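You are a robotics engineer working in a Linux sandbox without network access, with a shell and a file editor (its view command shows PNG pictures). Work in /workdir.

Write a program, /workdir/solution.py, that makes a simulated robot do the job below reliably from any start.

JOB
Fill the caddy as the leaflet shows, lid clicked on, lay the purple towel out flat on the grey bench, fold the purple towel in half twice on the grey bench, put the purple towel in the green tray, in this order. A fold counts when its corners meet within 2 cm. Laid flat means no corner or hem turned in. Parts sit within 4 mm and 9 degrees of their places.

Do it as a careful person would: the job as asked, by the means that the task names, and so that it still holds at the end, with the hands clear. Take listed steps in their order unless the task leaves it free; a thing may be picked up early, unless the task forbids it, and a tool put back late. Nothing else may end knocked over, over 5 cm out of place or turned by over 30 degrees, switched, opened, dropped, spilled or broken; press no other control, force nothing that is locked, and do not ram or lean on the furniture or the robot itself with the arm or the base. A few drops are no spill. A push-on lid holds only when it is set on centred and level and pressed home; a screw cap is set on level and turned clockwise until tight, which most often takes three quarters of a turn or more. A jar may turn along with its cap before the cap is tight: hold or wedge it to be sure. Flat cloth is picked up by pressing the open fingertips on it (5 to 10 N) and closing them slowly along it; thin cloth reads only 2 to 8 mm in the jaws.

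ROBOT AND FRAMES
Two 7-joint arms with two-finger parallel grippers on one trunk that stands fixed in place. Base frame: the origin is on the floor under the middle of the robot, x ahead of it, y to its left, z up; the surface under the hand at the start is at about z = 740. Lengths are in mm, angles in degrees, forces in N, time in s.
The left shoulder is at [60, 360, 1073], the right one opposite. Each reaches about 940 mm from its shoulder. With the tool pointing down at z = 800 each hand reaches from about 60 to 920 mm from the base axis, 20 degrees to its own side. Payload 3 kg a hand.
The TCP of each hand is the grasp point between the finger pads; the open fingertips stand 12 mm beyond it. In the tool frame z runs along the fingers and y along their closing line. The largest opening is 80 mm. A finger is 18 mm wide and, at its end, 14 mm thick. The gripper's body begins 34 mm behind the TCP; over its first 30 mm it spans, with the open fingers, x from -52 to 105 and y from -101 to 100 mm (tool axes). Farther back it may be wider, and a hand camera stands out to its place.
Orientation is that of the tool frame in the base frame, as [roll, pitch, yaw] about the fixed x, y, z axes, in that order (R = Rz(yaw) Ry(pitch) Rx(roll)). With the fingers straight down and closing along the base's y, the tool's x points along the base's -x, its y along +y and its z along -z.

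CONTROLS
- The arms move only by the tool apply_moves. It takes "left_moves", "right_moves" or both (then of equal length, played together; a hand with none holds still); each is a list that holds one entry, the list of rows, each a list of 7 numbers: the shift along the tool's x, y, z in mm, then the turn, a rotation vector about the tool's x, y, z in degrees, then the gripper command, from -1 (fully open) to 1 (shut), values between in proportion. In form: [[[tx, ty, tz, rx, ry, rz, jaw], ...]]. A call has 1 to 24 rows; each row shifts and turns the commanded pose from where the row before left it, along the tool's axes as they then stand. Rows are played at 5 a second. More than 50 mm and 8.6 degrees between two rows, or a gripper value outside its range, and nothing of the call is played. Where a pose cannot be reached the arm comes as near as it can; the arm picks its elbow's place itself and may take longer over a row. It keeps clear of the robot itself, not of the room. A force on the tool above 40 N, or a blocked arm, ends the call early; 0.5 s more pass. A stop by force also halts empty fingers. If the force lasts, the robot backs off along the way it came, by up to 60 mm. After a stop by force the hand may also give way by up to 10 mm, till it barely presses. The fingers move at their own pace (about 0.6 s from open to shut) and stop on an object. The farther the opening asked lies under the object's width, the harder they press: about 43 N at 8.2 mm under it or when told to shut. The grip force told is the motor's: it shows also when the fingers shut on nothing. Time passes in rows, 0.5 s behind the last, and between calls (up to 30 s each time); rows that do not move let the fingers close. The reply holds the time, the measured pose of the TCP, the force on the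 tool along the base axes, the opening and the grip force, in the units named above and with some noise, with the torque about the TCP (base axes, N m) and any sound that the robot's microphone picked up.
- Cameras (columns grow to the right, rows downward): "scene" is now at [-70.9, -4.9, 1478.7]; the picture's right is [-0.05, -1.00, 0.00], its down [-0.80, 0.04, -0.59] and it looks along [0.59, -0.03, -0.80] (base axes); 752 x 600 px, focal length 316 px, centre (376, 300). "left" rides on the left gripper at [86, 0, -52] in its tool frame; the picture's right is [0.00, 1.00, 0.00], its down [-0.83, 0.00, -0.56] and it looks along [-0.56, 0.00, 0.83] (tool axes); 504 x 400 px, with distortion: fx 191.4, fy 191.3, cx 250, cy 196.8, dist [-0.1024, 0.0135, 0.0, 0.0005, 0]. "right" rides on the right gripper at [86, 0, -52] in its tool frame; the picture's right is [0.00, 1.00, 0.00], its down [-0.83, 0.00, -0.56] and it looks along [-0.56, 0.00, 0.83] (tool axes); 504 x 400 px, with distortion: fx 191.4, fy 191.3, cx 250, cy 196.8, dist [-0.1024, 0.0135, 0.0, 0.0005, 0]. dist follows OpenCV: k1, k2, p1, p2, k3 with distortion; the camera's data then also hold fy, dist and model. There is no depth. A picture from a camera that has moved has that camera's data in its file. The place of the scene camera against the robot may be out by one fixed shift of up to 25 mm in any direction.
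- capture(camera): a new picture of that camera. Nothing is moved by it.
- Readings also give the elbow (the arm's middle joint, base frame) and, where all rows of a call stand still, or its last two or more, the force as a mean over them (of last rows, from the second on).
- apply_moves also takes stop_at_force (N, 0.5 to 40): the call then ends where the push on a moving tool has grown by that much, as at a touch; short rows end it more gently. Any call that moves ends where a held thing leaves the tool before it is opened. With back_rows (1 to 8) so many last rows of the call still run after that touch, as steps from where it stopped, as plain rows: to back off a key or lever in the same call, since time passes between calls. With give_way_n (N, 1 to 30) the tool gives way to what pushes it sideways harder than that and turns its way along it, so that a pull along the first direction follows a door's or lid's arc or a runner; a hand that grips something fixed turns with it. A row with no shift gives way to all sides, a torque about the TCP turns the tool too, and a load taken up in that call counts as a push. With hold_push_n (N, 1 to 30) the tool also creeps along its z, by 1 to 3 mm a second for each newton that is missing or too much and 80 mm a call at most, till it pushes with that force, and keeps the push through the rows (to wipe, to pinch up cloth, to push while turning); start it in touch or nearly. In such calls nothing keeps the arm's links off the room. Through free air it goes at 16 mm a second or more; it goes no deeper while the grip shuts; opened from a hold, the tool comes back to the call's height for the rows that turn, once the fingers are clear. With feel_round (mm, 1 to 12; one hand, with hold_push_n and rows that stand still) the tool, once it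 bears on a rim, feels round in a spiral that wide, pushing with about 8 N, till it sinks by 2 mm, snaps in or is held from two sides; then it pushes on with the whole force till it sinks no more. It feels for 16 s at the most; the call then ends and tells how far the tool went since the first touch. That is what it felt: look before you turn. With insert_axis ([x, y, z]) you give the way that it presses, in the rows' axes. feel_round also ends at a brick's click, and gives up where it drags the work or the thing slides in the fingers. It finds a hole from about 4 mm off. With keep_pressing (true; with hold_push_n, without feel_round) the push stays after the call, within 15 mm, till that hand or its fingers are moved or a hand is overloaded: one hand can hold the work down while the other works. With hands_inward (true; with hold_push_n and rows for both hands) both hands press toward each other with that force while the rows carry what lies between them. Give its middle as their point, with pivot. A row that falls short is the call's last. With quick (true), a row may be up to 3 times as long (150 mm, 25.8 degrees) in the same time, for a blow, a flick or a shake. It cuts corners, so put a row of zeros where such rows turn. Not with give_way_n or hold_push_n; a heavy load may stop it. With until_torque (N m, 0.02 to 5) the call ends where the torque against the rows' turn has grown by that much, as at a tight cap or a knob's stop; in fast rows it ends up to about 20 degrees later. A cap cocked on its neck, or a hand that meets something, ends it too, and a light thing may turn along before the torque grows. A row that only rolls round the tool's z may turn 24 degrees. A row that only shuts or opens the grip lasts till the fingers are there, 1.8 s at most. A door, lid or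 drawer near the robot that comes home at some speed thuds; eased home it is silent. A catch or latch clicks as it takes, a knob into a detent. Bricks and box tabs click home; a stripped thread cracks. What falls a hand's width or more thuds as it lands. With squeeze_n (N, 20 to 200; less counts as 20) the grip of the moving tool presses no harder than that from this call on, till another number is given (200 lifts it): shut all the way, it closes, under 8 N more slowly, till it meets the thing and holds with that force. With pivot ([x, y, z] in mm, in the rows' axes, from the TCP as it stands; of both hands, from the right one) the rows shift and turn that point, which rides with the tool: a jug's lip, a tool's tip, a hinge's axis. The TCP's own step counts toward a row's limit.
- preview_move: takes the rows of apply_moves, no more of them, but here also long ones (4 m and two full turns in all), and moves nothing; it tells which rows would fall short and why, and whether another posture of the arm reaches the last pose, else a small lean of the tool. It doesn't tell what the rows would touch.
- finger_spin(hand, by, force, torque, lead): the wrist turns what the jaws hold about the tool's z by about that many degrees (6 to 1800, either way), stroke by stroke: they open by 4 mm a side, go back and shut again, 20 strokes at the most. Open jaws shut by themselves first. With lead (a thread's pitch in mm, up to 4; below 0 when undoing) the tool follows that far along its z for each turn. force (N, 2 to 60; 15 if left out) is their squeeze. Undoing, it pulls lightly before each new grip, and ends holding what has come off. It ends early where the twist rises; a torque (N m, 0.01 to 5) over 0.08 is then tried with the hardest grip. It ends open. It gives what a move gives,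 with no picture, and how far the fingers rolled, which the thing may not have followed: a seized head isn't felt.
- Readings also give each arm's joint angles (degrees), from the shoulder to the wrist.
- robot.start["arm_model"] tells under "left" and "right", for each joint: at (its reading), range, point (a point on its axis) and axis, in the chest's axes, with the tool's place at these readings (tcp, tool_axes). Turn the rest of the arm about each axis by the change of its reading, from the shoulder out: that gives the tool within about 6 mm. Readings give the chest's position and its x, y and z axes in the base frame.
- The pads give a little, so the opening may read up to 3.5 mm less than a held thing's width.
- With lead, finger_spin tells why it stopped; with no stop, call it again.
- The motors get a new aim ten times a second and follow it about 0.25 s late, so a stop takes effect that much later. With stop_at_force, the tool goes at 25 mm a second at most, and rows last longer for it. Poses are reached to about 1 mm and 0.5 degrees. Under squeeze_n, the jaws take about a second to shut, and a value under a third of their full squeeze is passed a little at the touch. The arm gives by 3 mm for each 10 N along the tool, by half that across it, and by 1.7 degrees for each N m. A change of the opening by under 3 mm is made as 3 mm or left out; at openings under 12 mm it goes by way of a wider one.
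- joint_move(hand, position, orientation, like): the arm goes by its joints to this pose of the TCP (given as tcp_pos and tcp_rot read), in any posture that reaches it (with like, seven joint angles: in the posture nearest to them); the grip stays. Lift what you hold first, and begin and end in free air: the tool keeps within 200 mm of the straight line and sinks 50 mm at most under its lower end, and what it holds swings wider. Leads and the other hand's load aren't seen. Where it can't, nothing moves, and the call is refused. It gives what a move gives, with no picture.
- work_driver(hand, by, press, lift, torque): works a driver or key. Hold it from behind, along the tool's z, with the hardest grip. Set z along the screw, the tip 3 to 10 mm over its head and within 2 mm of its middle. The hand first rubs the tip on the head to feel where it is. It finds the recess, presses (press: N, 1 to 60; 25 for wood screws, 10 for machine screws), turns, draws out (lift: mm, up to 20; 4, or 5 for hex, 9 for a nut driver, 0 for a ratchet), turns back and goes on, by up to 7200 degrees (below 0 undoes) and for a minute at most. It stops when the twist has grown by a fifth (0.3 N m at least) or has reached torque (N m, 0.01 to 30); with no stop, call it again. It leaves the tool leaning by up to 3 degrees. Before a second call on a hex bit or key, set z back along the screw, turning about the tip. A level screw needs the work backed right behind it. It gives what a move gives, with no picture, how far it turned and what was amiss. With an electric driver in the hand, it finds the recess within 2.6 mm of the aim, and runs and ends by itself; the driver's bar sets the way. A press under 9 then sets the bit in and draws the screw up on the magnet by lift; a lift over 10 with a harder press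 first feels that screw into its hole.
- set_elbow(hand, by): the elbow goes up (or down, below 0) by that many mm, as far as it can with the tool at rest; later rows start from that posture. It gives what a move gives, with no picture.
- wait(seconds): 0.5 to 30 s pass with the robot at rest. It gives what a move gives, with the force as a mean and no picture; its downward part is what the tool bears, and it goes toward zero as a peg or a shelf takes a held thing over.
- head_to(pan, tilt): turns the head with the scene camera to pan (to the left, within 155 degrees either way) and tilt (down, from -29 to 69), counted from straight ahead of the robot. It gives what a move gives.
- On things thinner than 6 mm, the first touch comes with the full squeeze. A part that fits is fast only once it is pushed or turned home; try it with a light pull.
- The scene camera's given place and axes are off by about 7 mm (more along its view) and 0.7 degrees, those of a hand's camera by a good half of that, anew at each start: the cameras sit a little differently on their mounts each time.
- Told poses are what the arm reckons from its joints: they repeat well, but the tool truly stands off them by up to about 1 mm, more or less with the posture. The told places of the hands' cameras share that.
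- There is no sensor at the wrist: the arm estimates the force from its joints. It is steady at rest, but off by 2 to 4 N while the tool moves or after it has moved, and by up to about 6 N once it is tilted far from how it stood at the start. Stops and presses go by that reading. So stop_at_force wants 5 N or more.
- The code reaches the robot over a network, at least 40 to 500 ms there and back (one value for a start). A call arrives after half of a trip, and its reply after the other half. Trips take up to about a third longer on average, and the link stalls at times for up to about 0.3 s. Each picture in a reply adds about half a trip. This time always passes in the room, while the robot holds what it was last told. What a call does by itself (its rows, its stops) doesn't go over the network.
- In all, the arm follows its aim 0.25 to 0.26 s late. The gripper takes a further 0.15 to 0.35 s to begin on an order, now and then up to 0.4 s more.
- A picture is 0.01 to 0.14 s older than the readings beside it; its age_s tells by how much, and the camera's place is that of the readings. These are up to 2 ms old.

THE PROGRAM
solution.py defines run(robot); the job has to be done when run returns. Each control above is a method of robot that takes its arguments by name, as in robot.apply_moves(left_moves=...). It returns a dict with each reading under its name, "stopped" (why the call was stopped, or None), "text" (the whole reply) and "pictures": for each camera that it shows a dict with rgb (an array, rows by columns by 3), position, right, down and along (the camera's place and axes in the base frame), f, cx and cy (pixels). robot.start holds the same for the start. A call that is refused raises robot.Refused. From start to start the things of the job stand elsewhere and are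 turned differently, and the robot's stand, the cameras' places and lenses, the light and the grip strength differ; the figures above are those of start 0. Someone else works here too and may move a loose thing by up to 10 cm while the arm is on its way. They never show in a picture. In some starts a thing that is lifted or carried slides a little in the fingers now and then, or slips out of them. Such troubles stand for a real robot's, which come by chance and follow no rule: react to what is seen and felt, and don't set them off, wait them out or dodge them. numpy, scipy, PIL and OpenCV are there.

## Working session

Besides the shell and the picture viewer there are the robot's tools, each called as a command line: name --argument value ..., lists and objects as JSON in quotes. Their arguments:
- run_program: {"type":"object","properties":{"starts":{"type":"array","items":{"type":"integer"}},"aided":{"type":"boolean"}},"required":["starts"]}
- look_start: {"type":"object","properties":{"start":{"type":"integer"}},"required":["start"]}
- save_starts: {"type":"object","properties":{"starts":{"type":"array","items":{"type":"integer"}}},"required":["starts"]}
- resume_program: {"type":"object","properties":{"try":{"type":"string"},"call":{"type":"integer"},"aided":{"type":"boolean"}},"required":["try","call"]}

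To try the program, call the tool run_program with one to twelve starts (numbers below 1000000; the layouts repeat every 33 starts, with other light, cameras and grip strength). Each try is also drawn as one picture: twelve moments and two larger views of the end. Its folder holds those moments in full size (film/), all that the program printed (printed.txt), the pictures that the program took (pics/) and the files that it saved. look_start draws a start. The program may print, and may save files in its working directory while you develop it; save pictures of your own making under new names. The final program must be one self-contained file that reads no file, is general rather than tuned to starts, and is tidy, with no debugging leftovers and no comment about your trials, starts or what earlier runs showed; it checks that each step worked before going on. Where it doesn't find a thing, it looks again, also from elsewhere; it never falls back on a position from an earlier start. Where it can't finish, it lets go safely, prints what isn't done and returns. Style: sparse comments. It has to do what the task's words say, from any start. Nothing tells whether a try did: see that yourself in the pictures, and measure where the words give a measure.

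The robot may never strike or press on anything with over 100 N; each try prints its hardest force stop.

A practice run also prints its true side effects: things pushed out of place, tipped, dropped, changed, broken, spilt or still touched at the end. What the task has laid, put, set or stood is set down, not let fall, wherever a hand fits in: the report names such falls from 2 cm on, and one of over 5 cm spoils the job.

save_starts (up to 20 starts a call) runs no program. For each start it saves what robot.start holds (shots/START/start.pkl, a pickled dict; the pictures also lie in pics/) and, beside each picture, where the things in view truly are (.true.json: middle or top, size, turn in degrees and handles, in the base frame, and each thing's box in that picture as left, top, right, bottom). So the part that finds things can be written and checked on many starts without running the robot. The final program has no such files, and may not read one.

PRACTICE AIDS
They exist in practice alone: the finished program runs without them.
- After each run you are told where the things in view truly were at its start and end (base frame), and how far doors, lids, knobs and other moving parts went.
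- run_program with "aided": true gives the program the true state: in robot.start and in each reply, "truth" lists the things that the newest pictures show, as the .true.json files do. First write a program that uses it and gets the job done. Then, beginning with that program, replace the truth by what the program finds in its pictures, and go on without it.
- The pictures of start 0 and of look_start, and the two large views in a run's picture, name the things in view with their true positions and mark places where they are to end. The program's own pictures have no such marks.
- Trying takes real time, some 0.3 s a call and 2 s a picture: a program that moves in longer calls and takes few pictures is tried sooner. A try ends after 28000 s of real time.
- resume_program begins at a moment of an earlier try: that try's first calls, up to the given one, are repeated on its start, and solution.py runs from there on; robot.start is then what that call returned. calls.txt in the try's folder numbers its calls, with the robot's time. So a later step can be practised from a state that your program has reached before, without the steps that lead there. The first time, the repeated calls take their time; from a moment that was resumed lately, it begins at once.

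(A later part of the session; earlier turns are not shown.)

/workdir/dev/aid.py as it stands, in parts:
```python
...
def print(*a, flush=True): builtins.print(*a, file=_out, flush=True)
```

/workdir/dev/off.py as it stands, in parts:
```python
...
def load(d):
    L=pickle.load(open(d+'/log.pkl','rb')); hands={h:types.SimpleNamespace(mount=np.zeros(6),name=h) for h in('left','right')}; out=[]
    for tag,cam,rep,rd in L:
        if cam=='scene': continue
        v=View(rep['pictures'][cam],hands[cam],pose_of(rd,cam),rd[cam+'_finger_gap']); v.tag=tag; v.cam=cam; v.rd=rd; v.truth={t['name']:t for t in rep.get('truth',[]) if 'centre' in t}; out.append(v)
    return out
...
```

```bash
cd /workdir; sed -n 216,410p src/60_filling.py
```

```text
        for cost, grasp in sorted(picks, key=lambda one: one[0]):
            if cost >= best[0] - 2 or tries > 12:
                break
            pick = part.pose * grasp.tool
            cost += self.awkwardness(hand, pick)
            if cost < best[0]:
                tries += best[1] is not None
                costs = [cost + self.strain(goal * grasp.tool, grasp, but) + 0.02 * norm(pick.offset_to(goal * grasp.tool)[3:]) for goal in goals]
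                for i in np.argsort(costs)[:4]:
                    if costs[i] < best[0]:
                        best = min(best, (costs[i] + self.awkwardness(hand, goals[i] * grasp.tool), grasp, goals[i]), key=lambda plan: plan[0])
        return best

    def free_places(self, part):
        board = self.room.floors["board"]
        places = lattice(*zip(board.hull.min(0), board.hull.max(0)), step=12)
        prisms = self.room.obstacles([part.name]) + [self.room.floors["caddy"]]
        space = np.min([prism.aside(places) for prism in prisms] + [-1.6 * board.aside(places)], axis=0)
        return [Pose(vec(places[space.argmax()], board.top), yawed(angle)) for angle in ANY_WAY]

    def still_there(self, part, view):
        pose, score = self.measure(part, [self.closest, view])
        there = score > 0.3 and self.measure(part, [view])[1] > 0.2 and norm(pose(part.middle) - part.pose(part.middle)) < 4
        if there and (part.pin or part.pose.tilt > 1):
            self.room.note(part, pose)
        return there

    def pick_up(self, hand, part, grasp):
        """Returns the part's pose in the tool's frame, or None if it was not caught."""
        room = self.room
        pick = part.pose * grasp.tool
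        rise = part.pose(part.points)[:, 2].max() + 12 - pick(gripper_points(0))[:, 2].min()
        hand.jaws(grasp.opening)
        room.travel(hand, pick.shifted(rise * UP), [pick], 12, [part.name])
        if hand is self.hand and not self.still_there(part, hand.look()):
            return None
        pick = part.pose * grasp.tool
        hand.settle(pick.shifted(rise * UP))
        if hand.move(pick, stop_at_force=8)["stopped"] and hand.pose.p[2] > pick.p[2] + 3:
            hand.move(pick.shifted(rise * UP))
            return None
        hand.settle(pick)
        held = grasp.tool.inv().shifted(hand.pose.inv()(pick.p) * [1, 0, 1])
        hand.jaws(grasp.shut, grasp.shut)
        if not grasp.holds(hand):
            self.let_go(hand, part, grasp)
            return None
        self.inside.pop(part.name, None)
        room.forget(part.name)
        hand.load = held(part.points)
        hand.move(pick.shifted((45 if part.pin else 22) * UP), mm=16)
        return held

    def in_hand(self, part, grasp, held, view):
        """Where the part really is in the fingers, which squash it a little, and how well it was seen."""
        tool, squash = view.tool, [1, min(1.0, (self.hand.gap + 1) / grasp.width), 1]
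        pieces = [Piece(held.inv()(held(piece.points) * squash), piece.colour) for piece in part.pieces]
        spread = (1.5, 0.3, 1.5, 0.3, 1.5, 2 if part.name == "bottle" else 0.3)
        pose, score = fit(pieces, tool * held, [view], spread, self.room.screens(), tool, (5, 2.5, 1.2, 1))
        return tool.inv() * pose, score

    def let_go(self, hand, part, grasp):
        hand.load = np.empty((0, 3))
        hand.move((hand.pose.shifted(0.3 * UP), hand.opening), *[(hand.pose.shifted(0.3 * UP), grasp.opening)] * 3)
        hand.move(hand.aim.shifted((part.height - part.grip + 20) * UP), mm=20)

    def set_down(self, hand, part, grasp, held, goal):
        put = goal * held.inv()
        self.room.travel(hand, put.shifted((28 if part.pin else 12) * UP), [put], 12, mm=30)
        if grasp.holds(hand):
            hand.move(put.shifted(-4 * UP), mm=4, stop_at_force=6)
        self.room.note(part, goal)
        self.let_go(hand, part, grasp)

    def put_in(self, part, grasp, held, target):
        """Carries the part to its pocket and lowers it in, trying round about where it meets the rim."""
        hand, room = self.hand, self.room
        clear = (14 if part.name == "lid" else part.depth + 6) * UP
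        if part.pin:
            seen, score = self.in_hand(part, grasp, held, hand.look())
            held = seen if score > 0.3 else held
        for _ in range(3):
            put = self.caddy.pose * target * held.inv()
            if grasp.holds(hand):
                room.travel(hand, put.shifted(clear), [put], 12, ["jar"] * (part.name == "lid"), 30)
            if not grasp.holds(hand):
                break
            view = hand.look()
            if self.track_caddy(view, [(piece, view.tool * held) for piece in part.pieces if piece.solid]):
                break
            self.find_caddy([self.flat_caddy()([-150, y, 300]) for y in (0, 100)])
        if not grasp.holds(hand):
            part.pose = None
            return self.let_go(hand, part, grasp)
        seen, score = self.in_hand(part, grasp, held, view)
        if score > 0.3 and part.name != "stick" and (part.pin or norm(seen.p - held.p) > 1.5):
            held = seen
        put = self.caddy.pose * target * held.inv()
        sideways = put.R[:, 1]
        for ahead, aside in PROBES:
            trial = put.shifted(ahead * np.cross(sideways, UP) + aside * sideways)
            hand.move(trial.shifted(clear))
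            hand.settle(trial.shifted(clear), 0.4)
            hand.move(trial.shifted(-UP), mm=3, stop_at_force=6)
            if part.name == "lid" or hand.pose.p[2] < put.p[2] + 4:
                break
            hand.move(hand.aim.shifted(4 * UP))
        else:
            hand.move(put.shifted(clear))
            return self.put_back(part, grasp, held)
        if part.name == "lid":
            self.press_lid()
        if part.name == "stick":
            self.lean(hand.pose * held)
        self.inside[part.name] = Pose(vec((self.caddy.pose.inv() * hand.pose * held).p[:2], target.p[2]), target.R)
        room.note(part, self.caddy.pose * self.inside[part.name])
        self.let_go(hand, part, grasp)

    def put_back(self, part, grasp, held):
        goals = [self.holder.pose * Pose([0, part.socket, 2], yawed(angle)) for angle in part.turns] if part.pin else self.free_places(part)
        self.set_down(self.hand, part, grasp, held, min(goals, key=lambda goal: self.strain(goal * held.inv(), grasp, [part.name])))

    def press_lid(self):
        hand = self.hand
        way = (hand.aim.R.T @ -UP).tolist()
        self.clicked = "snap" in hand.move(*[hand.aim] * 12, hold_push_n=28, insert_axis=way)["text"]
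        if not self.clicked:
            hand.move(hand.pose.shifted(UP))
            self.clicked = "snap" in hand.move(*[hand.aim] * 4, hold_push_n=28, feel_round=4, insert_axis=way)["text"]

    def lean(self, stick):
        """Rests the stick lightly on the rim of its wide hole, so that it cannot fall over to the far side."""
        hand = self.hand
        sideways = hand.pose.R[:, 1]
        rim = Pose(stick([0, 0, 24]))
        hand.move((rim * Pose(1.6 * sideways, turn(1.8 * np.cross(UP, sideways))) * rim.inv() * hand.pose).shifted(0.3 * UP))

    def transfer(self, part):
        """Takes the part to its pocket if that can be done in one go, else to a free place on the board."""
        hand, helper = self.hand, self.hand.rig.left
        cost, grasp, goal = np.inf, None, None
        if part.name == "bottle" and part.pose.tilt < 45 and not self.label_known:
            self.find_label(part)
        if part.name != "bottle" or self.label_known:
            cost, grasp, goal = self.plan(hand, part, [self.caddy.pose * target for target in self.targets(part)])
        direct = True
        for other, extra in ((hand, 20), (helper, 45)):
            if cost > extra + 20 and not part.pin:
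                plan = self.plan(other, part, self.free_places(part))
                if plan[0] + extra < cost:
                    hand, direct, (cost, grasp, goal) = other, False, (plan[0] + extra, *plan[1:])
        if grasp is None:
            raise Trouble(f"there is no room to grasp the {part.name}")
        if hand is helper:
            self.room.travel(self.hand, Pose(self.hand.chain.shoulder + [560, -40, 90], down(0)))
        try:
            held = self.pick_up(hand, part, grasp)
            if held is not None and direct:
                self.put_in(part, grasp, held, self.caddy.pose.inv() * goal)
            elif held is not None:
                self.set_down(hand, part, grasp, held, goal)
        finally:
            if len(hand.load):
                hand.move(hand.aim.at_height(BENCH + 10), mm=5, stop_at_force=6)
                self.let_go(hand, part, grasp)
            if hand is helper:
                self.room.park(helper)

    def install(self, part):
        if part.name == "lid" and "jar" not in self.inside:
            raise Trouble("the jar is not in the caddy")
        for tries_left in range(6, -1, -1):
            self.find(part)
            if self.in_place(part):
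                self.inside[part.name] = self.caddy.pose.inv() * part.pose
                return
            if tries_left:
                self.transfer(part)
        raise Trouble(f"the {part.name} does not sit in its place")

    def run(self):
        """Returns what could not be done."""
        self.survey()
        waiting, troubles = list(self.parts.values()), {}
        for _ in range(2):
            for part in waiting[:]:
                try:
                    self.install(part)
                    waiting.remove(part)
                except Trouble as trouble:
                    troubles[part.name] = str(trouble)
        return [troubles[part.name] for part in waiting]
```

```bash
cd /workdir; cat dev/aid.py dev/hooks.py dev/f1.py dev/tw.py dev/tw2.py dev/g1.py dev/pv.py
```

```text
# ---- dev aids
import time, pickle
T0 = time.time()
LOG = []
TAG = ['']
_call = Rig.call
SKIP = ('t:', 'left_', 'right_', 'chest', 'head pan', 'taken', 'hardest', 'stops so')
def _traced(self, control, **kw):
    try:
        r = _call(self, control, **kw)
    except Exception as e:
        print('   REFUSED', control, e, flush=True); raise
    self.n = getattr(self, 'n', 0) + 1
    if control == 'capture':
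        LOG.append((TAG[0], kw['camera'], dict(r), {k: v for k, v in self.state.items() if k not in ('pictures', 'arm_model')}))
        return r
    if not VERBOSE[0]: return r
    hs = [h for h in ('left', 'right') if h + '_moves' in kw or kw.get('hand') == h]
    opts = {k: v for k, v in kw.items() if not k.endswith('_moves') and k not in ('hand', 'position', 'orientation', 'like')}
    s = self.state
    print('#%d' % self.n, TAG[0], control[:5], opts or '', 't=%.1f' % s['t'], 'STOP' if r.get('stopped') else '',
          *['| %s p%s f%s gap %.1f gf %.0f q%s e%d' % (h[0], s[h + '_tcp_pos'], [round(x) for x in s[h + '_wrist_force']], s[h + '_finger_gap'], s[h + '_grasp_force'], [round(x) for x in s[h + '_joint angles']], s[h + '_elbow'][1]) for h in hs], 'real %.0f' % (time.time() - T0), flush=True)
    for l in r['text'].split('\n'):
        if l.strip() and not l.startswith(SKIP) and 'joints allow' not in l: print('   !', l.split('; the commanded')[0][:400], flush=True)
    return r
VERBOSE = [True]
Rig.call = _traced
def tag(t): TAG[0] = t
def truth(r, name):
    for t in r.get('truth', []):
        if t['name'] == name and ('centre' in t or 'box' in t): return t
def save_log(name='log.pkl'): pickle.dump(LOG, open(name, 'wb'))
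_init = Rig.__init__
def _resume_init(self, robot):
    if 'left_tcp_pos' not in robot.start or 'arm_model' not in robot.start:
        st = dict(robot.wait(seconds=0.5)); st['arm_model'] = pickle.loads(bytes.fromhex(ARM_MODEL)); robot.start = st
    _init(self, robot)
Rig.__init__ = _resume_init
ARM_MODEL = '80027d71002858040000006c65667471017d7102285802000000617471035d71042847403cb5c28f5c28f647403e1eb851eb851f473fe6b851eb851eb847405560000000000047bfd33333333333334740501147ae147ae147403d70a3d70a3d7165580500000072616e676571055d7106285d71072847c064800000000000474064800000000000655d71082847c058c00000000000474058c00000000000655d71092847c064800000000000474064800000000000655d710a28474018000000000000474065c00000000000655d710b2847c064800000000000474064800000000000655d710c2847c040800000000000474066600000000000655d710d2847c06a20000000000047405dc0000000000065655805000000706f696e74710e5d710f285d71102847404e000000000000474076800000000000470000000000000000655d71112847404e000000000000474076800000000000470000000000000000655d711228474068e33333333333474071bccccccccccd47407114cccccccccd655d71132847407053333333333347406f13333333333347406cfccccccccccd655d7114284740828e666666666647404e8ccccccccccd47406189999999999a655d7115284740828e666666666647404e8ccccccccccd47406189999999999a655d711628474084f4cccccccccd47403199999999999a474040c00000000000656558040000006178697371175d7118285d71192847000000000000000047000000000000000047bff0000000000000655d711a28473fdebedfa43fe5c9473fec10624dd2f1aa470000000000000000655d711b2847bfdc2a9930be0ded473fcedc5d6388659547bfebae147ae147ae655d711c28473fdf58e219652bd4473febe5c91d14e3bd47bf79652bd3c36113655d711d2847bfe91d14e3bcd35b473fdc6a7ef9db22d1473fdbac710cb295ea655d711e28473fdf79a6b50b0f28473febdcc63f14120647bf56f0068db8bac7655d711f2847bf4d7dbf487fcb92473f6205bc01a36e2f473ff000000000000065655806000000736c6964657371205d7121288989898989898965580300000074637071225d712328474084f5999999999a4740314ccccccccccd47c050a00000000000655809000000746f6f6c5f6178657371245d7125285d71262847bff0000000000000473f33a92a3055326147bf4d7dbf487fcb92655d712728473f33a92a30553261473ff000000000000047bf6205bc01a36e2f655d712828473f4d7dbf487fcb9247bf6205bc01a36e2f47bff00000000000006565755805000000726967687471297d712a2868035d712b2847bfe6b851eb851eb847c03635c28f5c28f6473fc0a3d70a3d70a44740618fae147ae148473faeb851eb851eb847404edeb851eb851f47bfe33333333333336568055d712c285d712d2847c0648000000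00000474064800000000000655d712e2847c058c00000000000474058c00000000000655d712f2847c064800000000000474064800000000000655d713028474018000000000000474065c00000000000655d71312847c064800000000000474064800000000000655d71322847c040800000000000474066600000000000655d71332847c06a20000000000047405dc000000000006565680e5d7134285d71352847404e00000000000047c076800000000000470000000000000000655d71362847404e00000000000047c076800000000000470000000000000000655d71372847c04dc0000000000047c076680000000000474072480000000000655d713828474030e6666666666647c07674cccccccccd4740743b3333333333655d713928474078a1999999999a47c076b3333333333347406ad00000000000655d713a28474078a1999999999a47c076b3333333333347406ad00000000000655d713b2847407e21999999999a47c076c3333333333347405ad9999999999a656568175d713c285d713d28470000000000000000470000000000000000473ff0000000000000655d713e28473f8999999999999a473fefff2e48e8a71e470000000000000000655d713f2847bfd832ca57a786c2473f73404ea4a8c155473feda027525460aa655d714028473f85182a9930be0e473fefff2e48e8a71e47bf4d7dbf487fcb92655d714128473fec2de00d1b717647bf8374bc6a7ef9db47bfde52bd3c361134655d714228473f85e9e1b089a027473fefff2e48e8a71e470000000000000000655d71432847bf33a92a3055326147000000000000000047bff0000000000000656568205d714428898989898989896568225d71452847407e21999999999a47c076c3333333333347401d99999999999a6568245d7146285d71472847bff0000000000000473f33a92a30553261473f33a92a30553261655d714828473f33a92a30553261473ff0000000000000470000000000000000655d71492847bf33a92a3055326147000000000000000047bff0000000000000656575752e'
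import os, re, builtins
START = int(re.search(r'start(\d+)', os.getcwd()).group(1)) if re.search(r'start(\d+)', os.getcwd()) else 0
_out = open('out.txt', 'w')
def print(*a, flush=True): builtins.print(*a, file=_out, flush=True)
NAMES = dict(jar='hand cream jar', lid='cream jar lid', block='sanding block', bottle='nail oil bottle', file='nail file', stick='cuticle stick', brush='dusting brush', pen='dotting pen')
np.set_printoptions(precision=1, suppress=True, linewidth=200)
def last_truth(name):
    for t in LOG[-1][2].get('truth', []):
        if t['name'] == name and 'centre' in t: return t
def ypr(R): return '%d/%d' % (heading(np.cross(R[:, 1], UP)), np.degrees(np.arctan2(R[2, 0], -R[2, 2])))
def hook(cls, name, after=None):
    f = getattr(cls, name)
    def g(self, *a, **k):
        old = TAG[0]; p = next((x for x in a if isinstance(x, Thing)), None)
        TAG[0] = ((p.name + ' ') if p else '') + name
        try:
            r = f(self, *a, **k)
            if after: after(self, r, *a)
            return r
        except Trouble as e:
            print('>> TROUBLE', TAG[0], e); raise
        finally: TAG[0] = old
    setattr(cls, name, g)
def _close(self, r, part):
    t = last_truth(NAMES[part.name]); c = last_truth('wooden caddy'); s = ''
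    if t and part.pose is not None:
        s = 'err %s tilt %.1f/%s' % (part.pose(part.middle) - t['centre'], part.pose.tilt, t['tilt'])
        if part.period: s += ' yaw %.1f' % wrap(heading(part.pose.R[:, 0]) - t['yaw'] - 90, 360 if part.name == 'bottle' and self.label_known else part.period)
        if c: s += ' true miss %s' % (np.array(t['centre']) - c['centre'] - part.seat - part.middle + [0, 0, 14])
    print('>> CLOSE', part.name, r, '%.2f' % SCORE[0], s)
SCORE = [0]
_measure = Filling.measure
def measure(self, part, views):
    r = _measure(self, part, views); SCORE[0] = r[1]
    if 'still' in TAG[0]: print('   measure', len(views), '%.2f' % r[1], r[0](part.middle) - part.pose(part.middle), 'tilt %.1f' % r[0].tilt)
    return r
Filling.measure = measure
hook(Filling, 'close_look', _close)
hook(Filling, 'calibrate', lambda s, r: print('>> MOUNT', s.hand.mount, s.caddy.pose.p))
hook(Filling, 'plan', lambda s, r, h, p, g: print('>> PLAN', p.name, h.name, '%.0f' % r[0], r[1] and (ypr((p.pose * r[1].tool).R), ypr((r[2] * r[1].tool).R), r[1].width, r[1].tool.p)))
hook(Filling, 'in_hand', lambda s, r, p, g, held, v: print('>> INHAND', p.name, '%.2f' % r[1], 'foot', r[0].p - held.p, 'turn', turn_of(r[0].R @ held.R.T)))
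hook(Filling, 'still_there', lambda s, r, *a: r or print('>> NOT THERE'))
hook(Filling, 'pick_up', lambda s, r, h, p, g: r is None and print('>> MISSED', p.name))
for n in ('survey', 'find', 'find_label', 'put_in', 'set_down', 'put_back', 'press_lid', 'lean', 'let_go', 'install', 'find_caddy'): hook(Filling, n)
_track = Filling.track_caddy
def track(self, view, screens=()):
    old = self.caddy.pose; r = _track(self, view, screens); print('   caddy', r, old.offset_to(self.caddy.pose)); return r
Filling.track_caddy = track
def run(robot):
    rig = Rig(robot); room = Room(rig); F = Filling(rig, room)
    try:
        room.park(rig.left)
        print('>> LEFT OVER', F.run())
        room.look_from(rig.right, [eye_at(F.caddy.pose([-40, 0, 240]), down(0, 20))])
        c = last_truth('wooden caddy'); C = Pose([*c['centre'][:2], 748], yawed(c['yaw'] + 90))
        for p in F.parts.values():
            t = last_truth(NAMES[p.name]); print('>> END', p.name, t and (C.inv()(t['centre']) - p.seat - p.middle, t['tilt'], t['yaw']))
    finally:
        save_log()
def tw(rig, name, cam='scene'):
    tag(name)
    t = truth(rig.call('capture', camera=cam), 'purple towel')
    if t is None and cam == 'scene': return tw(rig, name, 'left')
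    print('TOWEL', name, '#%d' % rig.n, t and (np.array(t['own_corners']).astype(int).tolist(), t['lies_open'], t['top_z']))
    return t
def own(t): return np.array(t['own_corners'])
def to(hand, goal, inward=0):
    q = hand.chain.posture(goal, inward)
    if q is None: print('no posture'); hand.move(goal)
    else: hand.swing(goal, q)
def close_on(rig, hands, force=7, n=12, pre=4, drift=None):
    ways = {}
    for h in hands:
        o = h.opening
        os_ = [o] * pre + list(np.linspace(o, 0, n + 1)[1:]) + [0, 0]
        d = np.zeros(3) if drift is None else drift[h]
        ways[h] = [(h.aim.shifted(h.aim.R[:, 0] * 0.1 * (i % 2) + d * (o - x) / o), x) for i, x in enumerate(os_)]
    r = rig.move(ways, hold_push_n=force)
    if r['stopped']: rig.move({h: [(h.aim, 0)] * 2 for h in hands})
def look(rig, name, c, z=950, yaw=0):
    L = rig.left
    cam = np.array(c[:2]) + 0
    L.move(Pose(vec(cam + 55 * toward(yaw), z), down(yaw, 20)))
    t = tw(rig, name, 'left')
    v = View(LOG[-1][2]['pictures']['left'], L, L.pose)
    t['edge'] = v.on_level(outline(blobs(v.coloured(268, 22, 0.17), 200)[0]), 752)
    return t
def result(name, t, u, v):
    c = own(t)[:, :2]
    d = max(norm(a - b) for a in c for b in c)
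    print('RESULT', name, np.round((c - c.mean(0)) @ np.array([u, v]).T).astype(int).tolist(), 'spread %.0f' % d, t['lies_open'], t['top_z'])
def flatten(rig, spread=False):
    L, R = rig.left, rig.right
    c = own(tw(rig, 'start'))[:, :2]
    e = unit(c[3] - c[2]); n = -across(e)
    pr, pl = c[2] + 20 * e + 25 * n, c[3] - 20 * e + 25 * n
    a = heading(e)
    gr, gl = Pose(vec(pr, 759), down(a)), Pose(vec(pl, 759), down(a - 180))
    rig.move({R: [gr.at_height(950)], L: [gl.at_height(950)]})
    rig.move({R: [(gr, 40)], L: [(gl, 40)]})
    close_on(rig, [R, L])
    mid = c.mean(0)[1] + 20
    def both(x, z, o=0): return (Pose([x, mid - 116, z], down(90)), o), (Pose([x, mid + 116, z], down(-90)), o)
    def run(pts, **kw):
        w = [both(*p) for p in pts]
        rig.move({R: [s[0] for s in w], L: [s[1] for s in w]}, **kw)
    rig.move({R: [gr.at_height(820)], L: [gl.at_height(820)]}, mm=25)
    run([(450, 1075), (640, 1075)], mm=32)
    run([(600, 1035), (540, 990), (450, 895), (350, 790), (318, 760)], mm=22)
    if spread:
        run([(318, 757), (318, 757, 15), (318, 757, 30), (318, 757, 45), (318, 757, 55), (318, 757, 55), (318, 820, 55), (380, 920, 55)], mm=35)
    else:
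        run([(318, 760, 40), (318, 760, 40), (318, 820, 40), (380, 920, 40)], mm=35)
    return own(tw(rig, 'flat'))[:, :2]
def fold1(rig, c, roll=0, bias=0):
    L, R = rig.left, rig.right
    u = unit(c[0] + c[1] - c[2] - c[3]); v = across(u); a = heading(v)
    pr, pl = (c[1] + c[2]) / 2 + 26 * v + bias * u, (c[0] + c[3]) / 2 - 26 * v + bias * u
    def run(pts, **kw):
        rig.move({h: [(Pose(vec(p + f * u, z), turn(vec(-v * r, 0)) @ down(y)), o) for f, z, r, o in pts] for h, p, y in ((R, pr, a), (L, pl, a - 180))}, **kw)
    run([(0, 850, 0, 50), (0, 759, 0, 50)])
    close_on(rig, [R, L])
    tw(rig, 'pinched1')
    run([(0, 800, 0, 0), (50, 928, 0, 0), (90, 928, 0, 0)], mm=28)
    tw(rig, 'hang1')
    run([(50, 885, roll / 2, 0), (0, 845, roll, 0), (-70, 785, roll, 0), (-100, 764, roll, 0)], mm=20)
    run([(-100, 766, roll, 30), (-100, 766, roll, 30), (-115, 820, 0, 30), (-20, 930, 0, 30)], mm=35)
    R.move(Pose([430, pr[1] - 150, 1000], down(45)))
    return look(rig, 'fold1', c.mean(0) - 30 * u), u, v

def transfer(rig, t, w, kind, u, v, tray):
    """w points from the corners to the second spine"""
    L = rig.left; n = across(w); e = t['edge']
    mid = ((e @ n).max() + (e @ n).min()) / 2
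    front = (e @ w)[np.abs(e @ n - mid) < 12].max()
    p = w * front + n * mid
    if kind == 'corner':
        w2 = unit(w * 137 - u * 160); p = e[np.argmax(e @ w2)]; w = w2; n = across(w)
    yaw = heading(n); yaw = wrap(yaw + 20, 180) - 20
    def P(f, z, r=0, o=0, p=p, w=w, yaw=yaw): return (Pose(vec(p + f * w, z), turn(vec(across(w) * r, 0)) @ down(yaw)), o)
    if kind in ('roll', 'corner'):
        r, o = 30, 60
        L.move(P(0, 860, r, o), P(-8, 800, r, o), P(-10, 774, r, o))
        L.move(P(-13, 772, r, 45), P(-13, 769, r - 3, 30), P(-11, 766, r - 6, 15), P(-9, 764, r - 8, 0), P(-9, 764, r - 8, 0), P(-9, 764, r - 8, 0)); r = 22; f0 = -9
    elif kind == 'roll2':
        r, o = 15, 70
        L.move(P(-22, 860, r, o), P(-22, 768, r, o))
        close_on(rig, [L], force=6, n=14); f0 = -22
    else:
        r, o = 0, 70
        L.move(P(-25, 860, r, o), P(-25, 772, r, o))
        close_on(rig, [L], force=8, n=14); f0 = -25
    t = tw(rig, 'regrasp', 'left'); result('regrasp', t, u, v); print('GAP', L.gap)
    top = 960 if kind == 'corner' else 910
    L.move(P(f0, 800, r), P(f0 - 30, 850, r), P(f0 - 60, top, r), P(f0 - 60, top + 20, r), mm=25)
    tw(rig, 'hang3')
    c = np.array(tray['centre'][:2]); a = tray['yaw']
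    a = min([a + 90 * k for k in range(-4, 5)], key=lambda x: abs(wrap(x - heading(w if kind != 'corner' else unit(w * 137 + across(w) * 160)))))
    turnby = wrap(a - heading(w if kind != 'corner' else unit(w * 137 + across(w) * 160)))
    w3 = toward(heading(w) + turnby); half = 100 if kind == 'corner' else 65
    def Q(f, z, r=0, o=0): return P(f + half, z, r, o, c, w3, yaw + turnby)
    k = 1.4 if kind == 'corner' else 1
    L.move(Q(-140 * k, top + 20, r), Q(-135 * k, top - 5, r))
    L.move(Q(-105 * k, top - 45 * k, r), Q(-65 * k, top - 80 * k, r), Q(-20, 797, r), Q(0, 778, r), mm=18)
    L.move(Q(0, 779, r, 45), Q(0, 779, r, 45), Q(15, 840, r / 2, 45), Q(0, 930, 0, 45), mm=30)
    t = look(rig, 'tray', c); result('tray', t, toward(heading(u) + turnby), toward(heading(v) + turnby))
RUN = int(re.search(r'(\d+)_start', os.getcwd()).group(1)) if re.search(r'(\d+)_start', os.getcwd()) else 0
def tw(rig, name, cam='scene'):
    tag(name)
    t = truth(rig.call('capture', camera=cam), 'purple towel')
    if t is None and cam == 'scene': return tw(rig, name, 'left')
    c = np.array(t['own_corners'])
    print('TOWEL', name, '#%d' % rig.n, c.astype(int).tolist(), t['lies_open'], t['top_z'], 'spread %.0f' % max(norm(a[:2] - b[:2]) for a in c for b in c))
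    return c[:, :2]
def close_on(rig, hands, force=7, n=12, pre=4, drift=None):
    ways = {}
    for h in hands:
        o = h.opening
        os_ = [o] * pre + list(np.linspace(o, 0, n + 1)[1:]) + [0, 0]
        d = np.zeros(3) if drift is None else drift[h]
        ways[h] = [(h.aim.shifted(h.aim.R[:, 0] * 0.1 * (i % 2) + d * (o - x) / o), x) for i, x in enumerate(os_)]
    r = rig.move(ways, hold_push_n=force)
    if r['stopped']: rig.move({h: [(h.aim, 0)] * 2 for h in hands})
def pair(rig, mid):
    def run(*pts, **kw):
        pts = [(*p, *(0, 0, 0)[len(p) - 2:]) for p in pts]
        rig.move({h: [(Pose([x, mid + s * 117 - (slack if s > 0 else 0), z], down(-90 * s)), o) for x, z, o, slack, _ in pts] for h, s in ((rig.right, -1), (rig.left, 1))}, **kw)
    return run
def corner_pinch(rig, c, i=2, j=3, z=759):
    L, R = rig.left, rig.right
    e = unit(c[j] - c[i]); n = -across(e); a = heading(e)
    gr, gl = Pose(vec(c[i] + 20 * e + 25 * n, z), down(a)), Pose(vec(c[j] - 20 * e + 25 * n, z), down(a - 180))
    rig.move({R: [(gr.at_height(850), 40), (gr, 40)], L: [(gl.at_height(850), 40), (gl, 40)]})
    close_on(rig, [R, L])
    rig.move({R: [gr.at_height(800)], L: [gl.at_height(800)]}, mm=25)
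def end_carry(rig, c, moving, fixed, short=28, d=80, o=60, roll=25, hand=None):
    L = hand or rig.left
    end, home = c[list(moving)].mean(0), c[list(fixed)].mean(0)
    v = unit(home - end); u = across(v); u = u * np.sign(u[0]); a = heading(u); ax = -across(v)
    edge = min(c[i] @ v for i in moving)
    p = u * (end @ u + d) + v * (edge + o / 2 - 8)
    def P(f, z, r=0, o=0): return (Pose(vec(p + f * v, z), turn(vec(ax * r, 0)) @ down(a)), o)
    L.move(P(0, 850, 6, o), P(0, 761, 6, o))
    close_on(rig, [L], force=8, n=17, drift={L: vec(v * o / 2, 0)})
    tw(rig, 'pinched2', L.name)
    f0 = o / 2; f1 = home @ v - p @ v - 50 - short
    L.move(P(f0, 790), P(f0 + 35, 835), P((f0 + f1) / 2 + 10, 850, 10), P(f1 - 25, 825, 20), P(f1, 790, roll), mm=20)
    tw(rig, 'down2')
    L.move(P(f1, 790, roll, 40), P(f1, 790, roll, 40), P(f1 + 5, 840, 10, 40), P(f1, 900, 0, 40), mm=25)
    L.move(Pose(vec(home + 130 * u - 60 * v, 930), down(0, 20)))
    return tw(rig, 'fold2', L.name)
def mid_lift(rig, c, roll=15, bias=0, o=50):
    L, R = rig.left, rig.right
    u = unit(c[0] + c[1] - c[2] - c[3]); v = across(u); a = heading(v)
    pr, pl = (c[1] + c[2]) / 2 + 26 * v + bias * u, (c[0] + c[3]) / 2 - 26 * v + bias * u
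    def run(pts, **kw):
        rig.move({h: [(Pose(vec(p + f * u, z), turn(vec(-v * r, 0)) @ down(y)), o) for f, z, r, o in pts] for h, p, y in ((R, pr, a), (L, pl, a - 180))}, **kw)
    run([(0, 850, 0, o), (0, 759, 0, o)])
    close_on(rig, [R, L])
    run([(0, 800, 0, 0), (50, 928, roll, 0), (90, 928, roll, 0)], mm=28)
    tw(rig, 'hang1')
    run([(50, 885, roll, 0), (0, 845, min(roll, 30), 0), (-70, 785, 15, 0), (-100, 764, 15, 0)], mm=20)
    run([(-100, 766, 15, 30), (-100, 766, 15, 30), (-115, 820, 0, 30), (-20, 930, 0, 30)], mm=35)
    return tw(rig, 'fold1', 'left')
def still(hand, n): return [hand.aim.shifted([0.1 * (i % 2), 0, 0]) for i in range(n)]
def run(robot):
    rig = Rig(robot); L, R = rig.left, rig.right
    try:
        c = tw(rig, 'start')
        c = mid_lift(rig, c, 0, 10)
        pin = c[3] + [1, -12]
        for i, force in enumerate((2, 5)):
            p = c[3] + [-45, -112]
            rig.move({L: [(Pose(vec(pin, z), down(-90, -12)), 0) for z in (850, 761)], R: [(Pose(vec(p, z), down(90, -12)), 0) for z in (850, 768)]})
            L.move(*still(L, 5), hold_push_n=8, keep_pressing=True)
            R.move(*still(R, 8), hold_push_n=force)
            R.move(R.aim.shifted([0, -15, 0]), mm=2.5, hold_push_n=force)
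            R.move(R.aim.at_height(850)); L.move(L.aim.at_height(850))
            tw(rig, 'dragged', 'left')
    finally:
        save_log()
"""pv.py RUNDIR [tag-substrings] : crops round the towel"""
import sys,pickle,cv2,numpy as np,glob
from off import tile
ims=[]
for d in sys.argv[1].split(','):
    d=glob.glob('/workdir/runs/%s*'%d)[0]
    for tag,cam,rep,rd in pickle.load(open(d+'/log.pkl','rb')):
        if len(sys.argv)>2 and not any(s in tag for s in sys.argv[2].split(',')): continue
        im=rep['pictures'][cam]['rgb'][...,::-1].copy()
        t=[t for t in rep.get('truth',[]) if t['name']=='purple towel' and 'box' in t]
        if t:
            l,tp,r,b=t[0]['box']; h=int(max(r-l,b-tp)/2+15); c=((l+r)/2,(tp+b)/2); im=cv2.getRectSubPix(im,(2*h,2*h),c)
        im=cv2.resize(im,(300,300),interpolation=cv2.INTER_CUBIC); im=np.clip(im*min(2,230/np.percentile(im,97)),0,255).astype(np.uint8)
        cv2.putText(im,d.split('/')[-1][:3]+' '+tag,(4,16),0,.5,(0,255,0),1); ims.append(im)
tile(ims,int(sys.argv[3]) if len(sys.argv)>3 else 4)
```

```bash
cd /workdir; for r in 012 020 021 022; do echo == $r; grep -hE 'TOWEL|RESULT|VAR' runs/${r}_*/out.txt runs/${r}_*/printed.txt 2>/dev/null | cut -c1-220; done; ls runs/012_start211; python3 - <<'E'
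import pickle
L=pickle.load(open('/workdir/runs/021_start211/log.pkl','rb'))
for t in L[-1][2]['truth']:
    if 'towel' in t['name'] or 'tray' in t['name']: print(t)
E
```

```text
== 012
VAR {'kind': 'mid', 'd': 60, 'o': 80, 'roll': 40}
TOWEL start #1 ([[460, 60, 743], [557, -28, 746], [390, -109, 743], [326, 146, 743]], 0.48, 782.0)
VAR {'kind': 'mid', 'd': 80, 'o': 80, 'roll': 40, 'force': 12}
TOWEL start #1 ([[460, 60, 743], [557, -28, 746], [390, -109, 743], [325, 146, 743]], 0.48, 782.0)
TOWEL flat #11 ([[605, 178, 744], [604, -100, 746], [285, -99, 743], [283, 174, 743]], 0.98, 752.0)
TOWEL pinched1 #14 ([[588, 177, 744], [587, -100, 746], [298, -99, 743], [304, 178, 743]], 0.88, 760.0)
TOWEL hang1 #16 ([[551, 175, 761], [547, -99, 763], [529, -101, 764], [539, 174, 762]], 0.08, 930.0)
TOWEL fold1 #21 ([[499, 176, 750], [501, -100, 749], [488, -101, 744], [490, 176, 743]], 0.5, 778.0)
TOWEL pinched2 #24 ([[498, 148, 755], [498, -76, 750], [486, -76, 744], [489, 148, 743]], 0.37, 788.0)
TOWEL hang2 #26 ([[461, 17, 770], [499, -43, 795], [491, -36, 785], [469, -14, 772]], 0.14, 917.0)
TOWEL down2 #28 ([[468, 58, 743], [499, 16, 764], [490, 14, 756], [481, 37, 743]], 0.24, 790.0)
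TOWEL fold2 #31 ([[468, 58, 743], [500, 16, 762], [491, 14, 754], [481, 38, 743]], 0.26, 781.0)
RESULT [[-17, 27], [15, -16], [6, -18], [-4, 7]]
VAR {'kind': 'mid', 'd': 60, 'o': 55, 'roll': 40, 'force': 12}
TOWEL start #1 ([[460, 60, 743], [557, -28, 746], [390, -109, 743], [325, 146, 743]], 0.48, 782.0)
TOWEL flat #10 ([[606, 177, 745], [604, -101, 745], [289, -99, 743], [279, 171, 743]], 0.96, 758.0)
TOWEL pinched1 #14 ([[586, 179, 745], [589, -99, 745], [295, -100, 743], [299, 178, 743]], 0.89, 760.0)
TOWEL hang1 #16 ([[533, 176, 762], [539, -96, 763], [522, -99, 762], [522, 177, 762]], 0.1, 929.0)
TOWEL fold1 #21 ([[497, 179, 750], [497, -96, 744], [484, -99, 744], [482, 178, 743]], 0.49, 770.0)
TOWEL pinched2 #24 ([[490, 175, 750], [486, -94, 743], [473, -95, 744], [475, 172, 743]], 0.44, 776.0)
TOWEL hang2 #26 ([[453, -9, 750], [456, -41, 755], [446, -45, 744], [452, -24, 746]], 0.12, 911.0)
TOWEL down2 #28 ([[469, 11, 743], [471, -11, 745], [459, -19, 749], [470, -1, 743]], 0.25, 786.0)
TOWEL fold2 #31 ([[469, 11, 743], [472, -11, 745], [460, -19, 749], [471, -2, 743]], 0.27, 783.0)
RESULT [[1, 16], [4, -6], [-8, -14], [3, 3]]
VAR {'kind': 'end', 'd': 85, 'o': 60, 'out': 8, 'roll': 6}
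TOWEL start #1 ([[460, 60, 743], [557, -28, 746], [390, -109, 743], [325, 146, 743]], 0.48, 782.0)
TOWEL flat #10 ([[604, 179, 744], [604, -99, 745], [283, -98, 743], [281, 174, 743]], 0.96, 751.0)
TOWEL pinched1 #13 ([[587, 179, 744], [586, -99, 746], [297, -98, 743], [301, 178, 743]], 0.88, 760.0)
TOWEL hang1 #15 ([[519, 178, 763], [538, -96, 762], [516, -98, 764], [509, 176, 764]], 0.09, 930.0)
TOWEL fold1 #20 ([[497, 176, 750], [496, -98, 749], [483, -100, 745], [490, 175, 743]], 0.5, 777.0)
TOWEL pinched2 #23 ([[497, 174, 750], [473, -91, 745], [459, -90, 744], [490, 172, 743]], 0.45, 782.0)
TOWEL hang2 #25 ([[497, 174, 750], [477, 17, 828], [467, 17, 827], [490, 172, 743]], 0.27, 872.0)
TOWEL down2 #27 ([[497, 174, 750], [482, 99, 770], [469, 99, 765], [490, 173, 743]], 0.23, 813.0)
TOWEL fold2 #30 ([[497, 174, 748], [493, 206, 744], [484, 185, 758], [490, 173, 743]], 0.29, 771.0)
RESULT [[6, -11], [2, 21], [-7, 1], [-1, -11]]
VAR {'kind': 'end', 'd': 85, 'o': 80, 'out': -10, 'roll': 0, 'force': 10}
TOWEL start #1 ([[460, 60, 743], [557, -28, 746], [390, -109, 743], [325, 146, 743]], 0.48, 782.0)
TOWEL flat #10 ([[539, 142, 743], [604, -98, 743], [285, -98, 743], [279, 172, 743]], 0.89, 772.0)
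TOWEL pinched1 #13 ([[535, 151, 743], [588, -97, 743], [296, -102, 743], [297, 175, 743]], 0.85, 774.0)
TOWEL hang1 #15 ([[499, 148, 743], [566, -117, 774], [519, -84, 763], [473, 174, 799]], 0.13, 930.0)
TOWEL fold1 #20 ([[492, 178, 745], [499, -98, 743], [475, -61, 743], [406, 203, 743]], 0.57, 776.0)
TOWEL pinched2 #23 ([[502, 145, 746], [494, -80, 743], [473, -45, 751], [422, 177, 743]], 0.47, 779.0)
TOWEL hang2 #25 ([[504, 143, 744], [499, 35, 807], [477, 56, 834], [421, 177, 743]], 0.26, 867.0)
TOWEL down2 #27 ([[506, 147, 743], [502, 107, 759], [482, 139, 771], [421, 180, 743]], 0.21, 808.0)
TOWEL fold2 #30 ([[506, 133, 743], [513, 119, 752], [485, 153, 755], [423, 169, 743]], 0.25, 799.0)
RESULT [[25, -9], [32, -23], [3, 10], [-60, 22]]
VAR {'kind': 'end', 'd': 110, 'o': 70, 'out': 12, 'roll': 8}
TOWEL start #1 ([[460, 60, 743], [557, -28, 746], [390, -109, 743], [325, 146, 743]], 0.48, 782.0)
TOWEL flat #10 ([[605, 180, 745], [604, -99, 745], [283, -99, 743], [284, 174, 743]], 0.95, 755.0)
TOWEL pinched1 #13 ([[588, 180, 745], [586, -99, 744], [294, -99, 743], [300, 179, 743]], 0.88, 760.0)
TOWEL hang1 #15 ([[538, 181, 764], [536, -95, 762], [511, -98, 762], [525, 179, 763]], 0.08, 930.0)
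TOWEL fold1 #20 ([[500, 178, 751], [498, -97, 744], [484, -99, 743], [485, 179, 743]], 0.49, 781.0)
TOWEL pinched2 #23 ([[499, 179, 751], [485, -64, 750], [477, -52, 744], [485, 179, 743]], 0.45, 780.0)
TOWEL hang2 #25 ([[499, 179, 751], [486, 33, 839], [476, 45, 832], [485, 179, 743]], 0.3, 861.0)
TOWEL down2 #27 ([[499, 179, 751], [484, 107, 775], [474, 121, 769], [485, 179, 743]], 0.24, 804.0)
TOWEL fold2 #30 ([[499, 179, 749], [485, 214, 748], [476, 188, 763], [485, 179, 743]], 0.26, 791.0)
RESULT [[13, -11], [-1, 24], [-10, -2], [-1, -11]]
VAR {'kind': 'mid', 'd': 35, 'o': 70, 'roll': 0}
TOWEL start #1 ([[460, 60, 743], [557, -28, 746], [390, -109, 743], [325, 146, 743]], 0.48, 782.0)
TOWEL flat #10 ([[604, 180, 744], [604, -98, 746], [286, -99, 743], [276, 169, 743]], 0.94, 759.0)
TOWEL pinched1 #13 ([[586, 180, 744], [586, -98, 746], [295, -102, 743], [297, 176, 743]], 0.89, 760.0)
TOWEL hang1 #15 ([[534, 180, 763], [539, -93, 762], [518, -97, 761], [522, 179, 763]], 0.08, 930.0)
TOWEL fold1 #20 ([[492, 180, 749], [499, -96, 748], [485, -99, 744], [480, 179, 743]], 0.49, 774.0)
TOWEL pinched2 #23 ([[475, 174, 750], [481, -91, 748], [467, -91, 744], [463, 171, 743]], 0.42, 779.0)
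TOWEL hang2 #25 ([[443, 18, 754], [447, -42, 753], [431, -23, 746], [433, 13, 748]], 0.13, 924.0)
TOWEL down2 #27 ([[452, 37, 742], [471, 0, 756], [451, 2, 758], [445, 30, 743]], 0.25, 795.0)
TOWEL fold2 #30 ([[452, 37, 742], [473, 2, 757], [453, 3, 759], [445, 30, 743]], 0.28, 774.0)
RESULT [[-3, 19], [17, -16], [-3, -15], [-11, 12]]
VAR {'kind': 'mid', 'd': 35, 'o': 70, 'roll': 40}
TOWEL start #1 ([[460, 60, 743], [557, -28, 746], [390, -109, 743], [326, 146, 743]], 0.48, 782.0)
TOWEL flat #10 ([[606, 180, 744], [604, -98, 746], [283, -100, 743], [283, 173, 743]], 0.97, 752.0)
TOWEL pinched1 #13 ([[589, 179, 744], [585, -99, 746], [298, -99, 743], [301, 179, 743]], 0.88, 760.0)
TOWEL hang1 #15 ([[537, 180, 763], [544, -92, 762], [526, -97, 762], [526, 179, 763]], 0.08, 930.0)
TOWEL fold1 #20 ([[498, 178, 750], [497, -98, 749], [483, -101, 745], [488, 176, 743]], 0.5, 773.0)
TOWEL pinched2 #23 ([[481, 170, 750], [480, -95, 749], [467, -96, 745], [472, 167, 743]], 0.43, 775.0)
TOWEL hang2 #25 ([[367, 23, 745], [421, -36, 749], [424, -44, 743], [370, 12, 743]], 0.14, 909.0)
TOWEL down2 #27 ([[373, 53, 743], [440, -14, 747], [424, -33, 743], [377, 41, 742]], 0.25, 787.0)
TOWEL fold2 #30 ([[372, 52, 743], [442, -14, 746], [425, -33, 743], [377, 41, 742]], 0.27, 784.0)
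RESULT [[-31, 41], [38, -26], [20, -45], [-27, 30]]
== 020
VAR 0 0
TOWEL start #1 [[604, 179, 744], [604, -99, 745], [283, -98, 743], [281, 174, 743]] 0.96 751.0 spread 424
TOWEL hang #7 [[283, 176, 774], [317, -93, 772], [318, -96, 1060], [308, 176, 1047]] 0.13 1073.0 spread 274
TOWEL half #9 [[328, 177, 743], [332, -98, 744], [529, -95, 865], [518, 176, 853]] 0.64 879.0 spread 338
TOWEL down1 #11 [[314, 169, 743], [333, -99, 744], [363, -94, 752], [347, 171, 748]] 0.49 769.0 spread 270
TOWEL fold1 #15 [[318, 169, 743], [358, -103, 744], [389, -100, 749], [338, 169, 749]] 0.5 771.0 spread 278
TOWEL pinched2 #18 [[339, 167, 743], [358, -103, 744], [389, -100, 749], [357, 161, 751]] 0.45 778.0 spread 272
TOWEL down2 #20 [[366, 19, 791], [358, -103, 743], [389, -100, 749], [379, 7, 798]] 0.26 804.0 spread 122
TOWEL fold2 #23 [[363, -67, 789], [358, -103, 744], [390, -100, 749], [372, -76, 782]] 0.28 792.0 spread 43
== 021
VAR 16 0
TOWEL half #1 [[328, 177, 743], [332, -98, 744], [529, -95, 865], [518, 176, 853]] 0.64 879.0 spread 338
TOWEL down1 #3 [[325, 177, 743], [330, -100, 744], [360, -95, 756], [346, 162, 749]] 0.49 773.0 spread 277
TOWEL fold1 #7 [[325, 176, 743], [333, -102, 744], [354, -102, 750], [338, 161, 749]] 0.5 776.0 spread 280
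TOWEL pinched2 #10 [[345, 173, 743], [332, -98, 744], [352, -98, 749], [343, 157, 761]] 0.45 780.0 spread 271
TOWEL down2 #12 [[336, -32, 776], [332, -99, 743], [354, -99, 749], [344, -69, 803]] 0.23 811.0 spread 69
TOWEL fold2 #15 [[344, -101, 774], [332, -99, 743], [354, -99, 749], [346, -103, 767]] 0.26 783.0 spread 22
== 022
VAR 16 1
TOWEL half #1 [[328, 177, 743], [332, -98, 744], [529, -95, 865], [518, 176, 853]] 0.64 879.0 spread 338
TOWEL down1 #3 [[323, 163, 743], [332, -100, 744], [360, -95, 755], [345, 161, 749]] 0.48 773.0 spread 263
TOWEL fold1 #7 [[321, 167, 743], [336, -105, 743], [356, -104, 751], [324, 160, 749]] 0.49 771.0 spread 273
TOWEL pinched2 #10 [[352, 162, 743], [335, -104, 744], [355, -103, 750], [342, 158, 747]] 0.44 777.0 spread 267
TOWEL down2 #12 [[350, -17, 789], [335, -104, 743], [355, -103, 749], [339, -28, 798]] 0.25 805.0 spread 88
TOWEL fold2 #15 [[346, -91, 786], [335, -104, 743], [355, -104, 749], [337, -100, 787]] 0.25 792.0 spread 20
calls.txt
film
film.png
log.pkl
out.txt
pics
printed.txt
solution.py
{'name': 'purple towel', 'centre': [412.0, -32.0, 756.0], 'corners': [[324.0, 32.0, 757.0], [332.0, -99.0, 743.0], [499.0, -79.0, 783.0], [490.0, 40.0, 751.0]], 'top_z': 783.0, 'own_corners': [[344.0, -101.0, 774.0], [332.0, -99.0, 743.0], [354.0, -99.0, 749.0], [346.0, -103.0, 767.0]], 'lies_open': 0.26}
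{'name': 'green tray', 'top': [441.0, 337.0, 744.0], 'size': [204.0, 244.0], 'yaw': -73.0}
{'name': 'green tray', 'centre': [441.0, 337.0, 749.0], 'size': [210.0, 250.0, 18.0], 'yaw': -73.0, 'tilt': 0, 'foot_top_z': [740.0, 758.0]}
```

```bash
cd /workdir/dev; python3 pv.py 012,021 "" 5; cat off.py | head -30
```

```text
"""offline helpers"""
import glob,pickle,types,sys
src=''.join(open(f).read() for f in sorted(glob.glob('/workdir/src/*.py')))
open('/tmp/allsrc.py','w').write(src); sys.path.insert(0,'/tmp')
from allsrc import *
def pose_of(rd,h): return Pose(rd[h+'_tcp_pos'],Rotation.from_euler('xyz',rd[h+'_tcp_rot'],degrees=True).as_matrix())
def load(d):
    L=pickle.load(open(d+'/log.pkl','rb')); hands={h:types.SimpleNamespace(mount=np.zeros(6),name=h) for h in('left','right')}; out=[]
    for tag,cam,rep,rd in L:
        if cam=='scene': continue
        v=View(rep['pictures'][cam],hands[cam],pose_of(rd,cam),rd[cam+'_finger_gap']); v.tag=tag; v.cam=cam; v.rd=rd; v.truth={t['name']:t for t in rep.get('truth',[]) if 'centre' in t}; out.append(v)
    return out
def start_views(s):
    st=pickle.load(open('/workdir/shots/%d/start.pkl'%s,'rb'))
    return [View(st['pictures'][h],types.SimpleNamespace(mount=np.zeros(6),name=h),pose_of(st,h),80) for h in('left','right')]
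TRUTH=pickle.load(open('/workdir/truth.pkl','rb'))
def runs(p): return sorted(glob.glob('/workdir/runs/%s*'%p),key=lambda s:int(s.split('start')[1]))
def bgr(v): return np.clip(v.rgb[...,::-1],0,255).astype(np.uint8).copy()
def tile(ims,cols,sc=1,name='/workdir/pics/a.png'):
    h=max(i.shape[0] for i in ims); w=max(i.shape[1] for i in ims)
    ims=[cv2.copyMakeBorder(i,0,h-i.shape[0],0,w-i.shape[1],0) for i in ims]
    while len(ims)%cols: ims.append(ims[0]*0)
    im=np.vstack([np.hstack(ims[i:i+cols]) for i in range(0,len(ims),cols)])
    cv2.imwrite(name,cv2.resize(im,None,fx=sc,fy=sc,interpolation=cv2.INTER_AREA if sc<1 else cv2.INTER_CUBIC))
np.set_printoptions(precision=1,suppress=True,linewidth=200)
```

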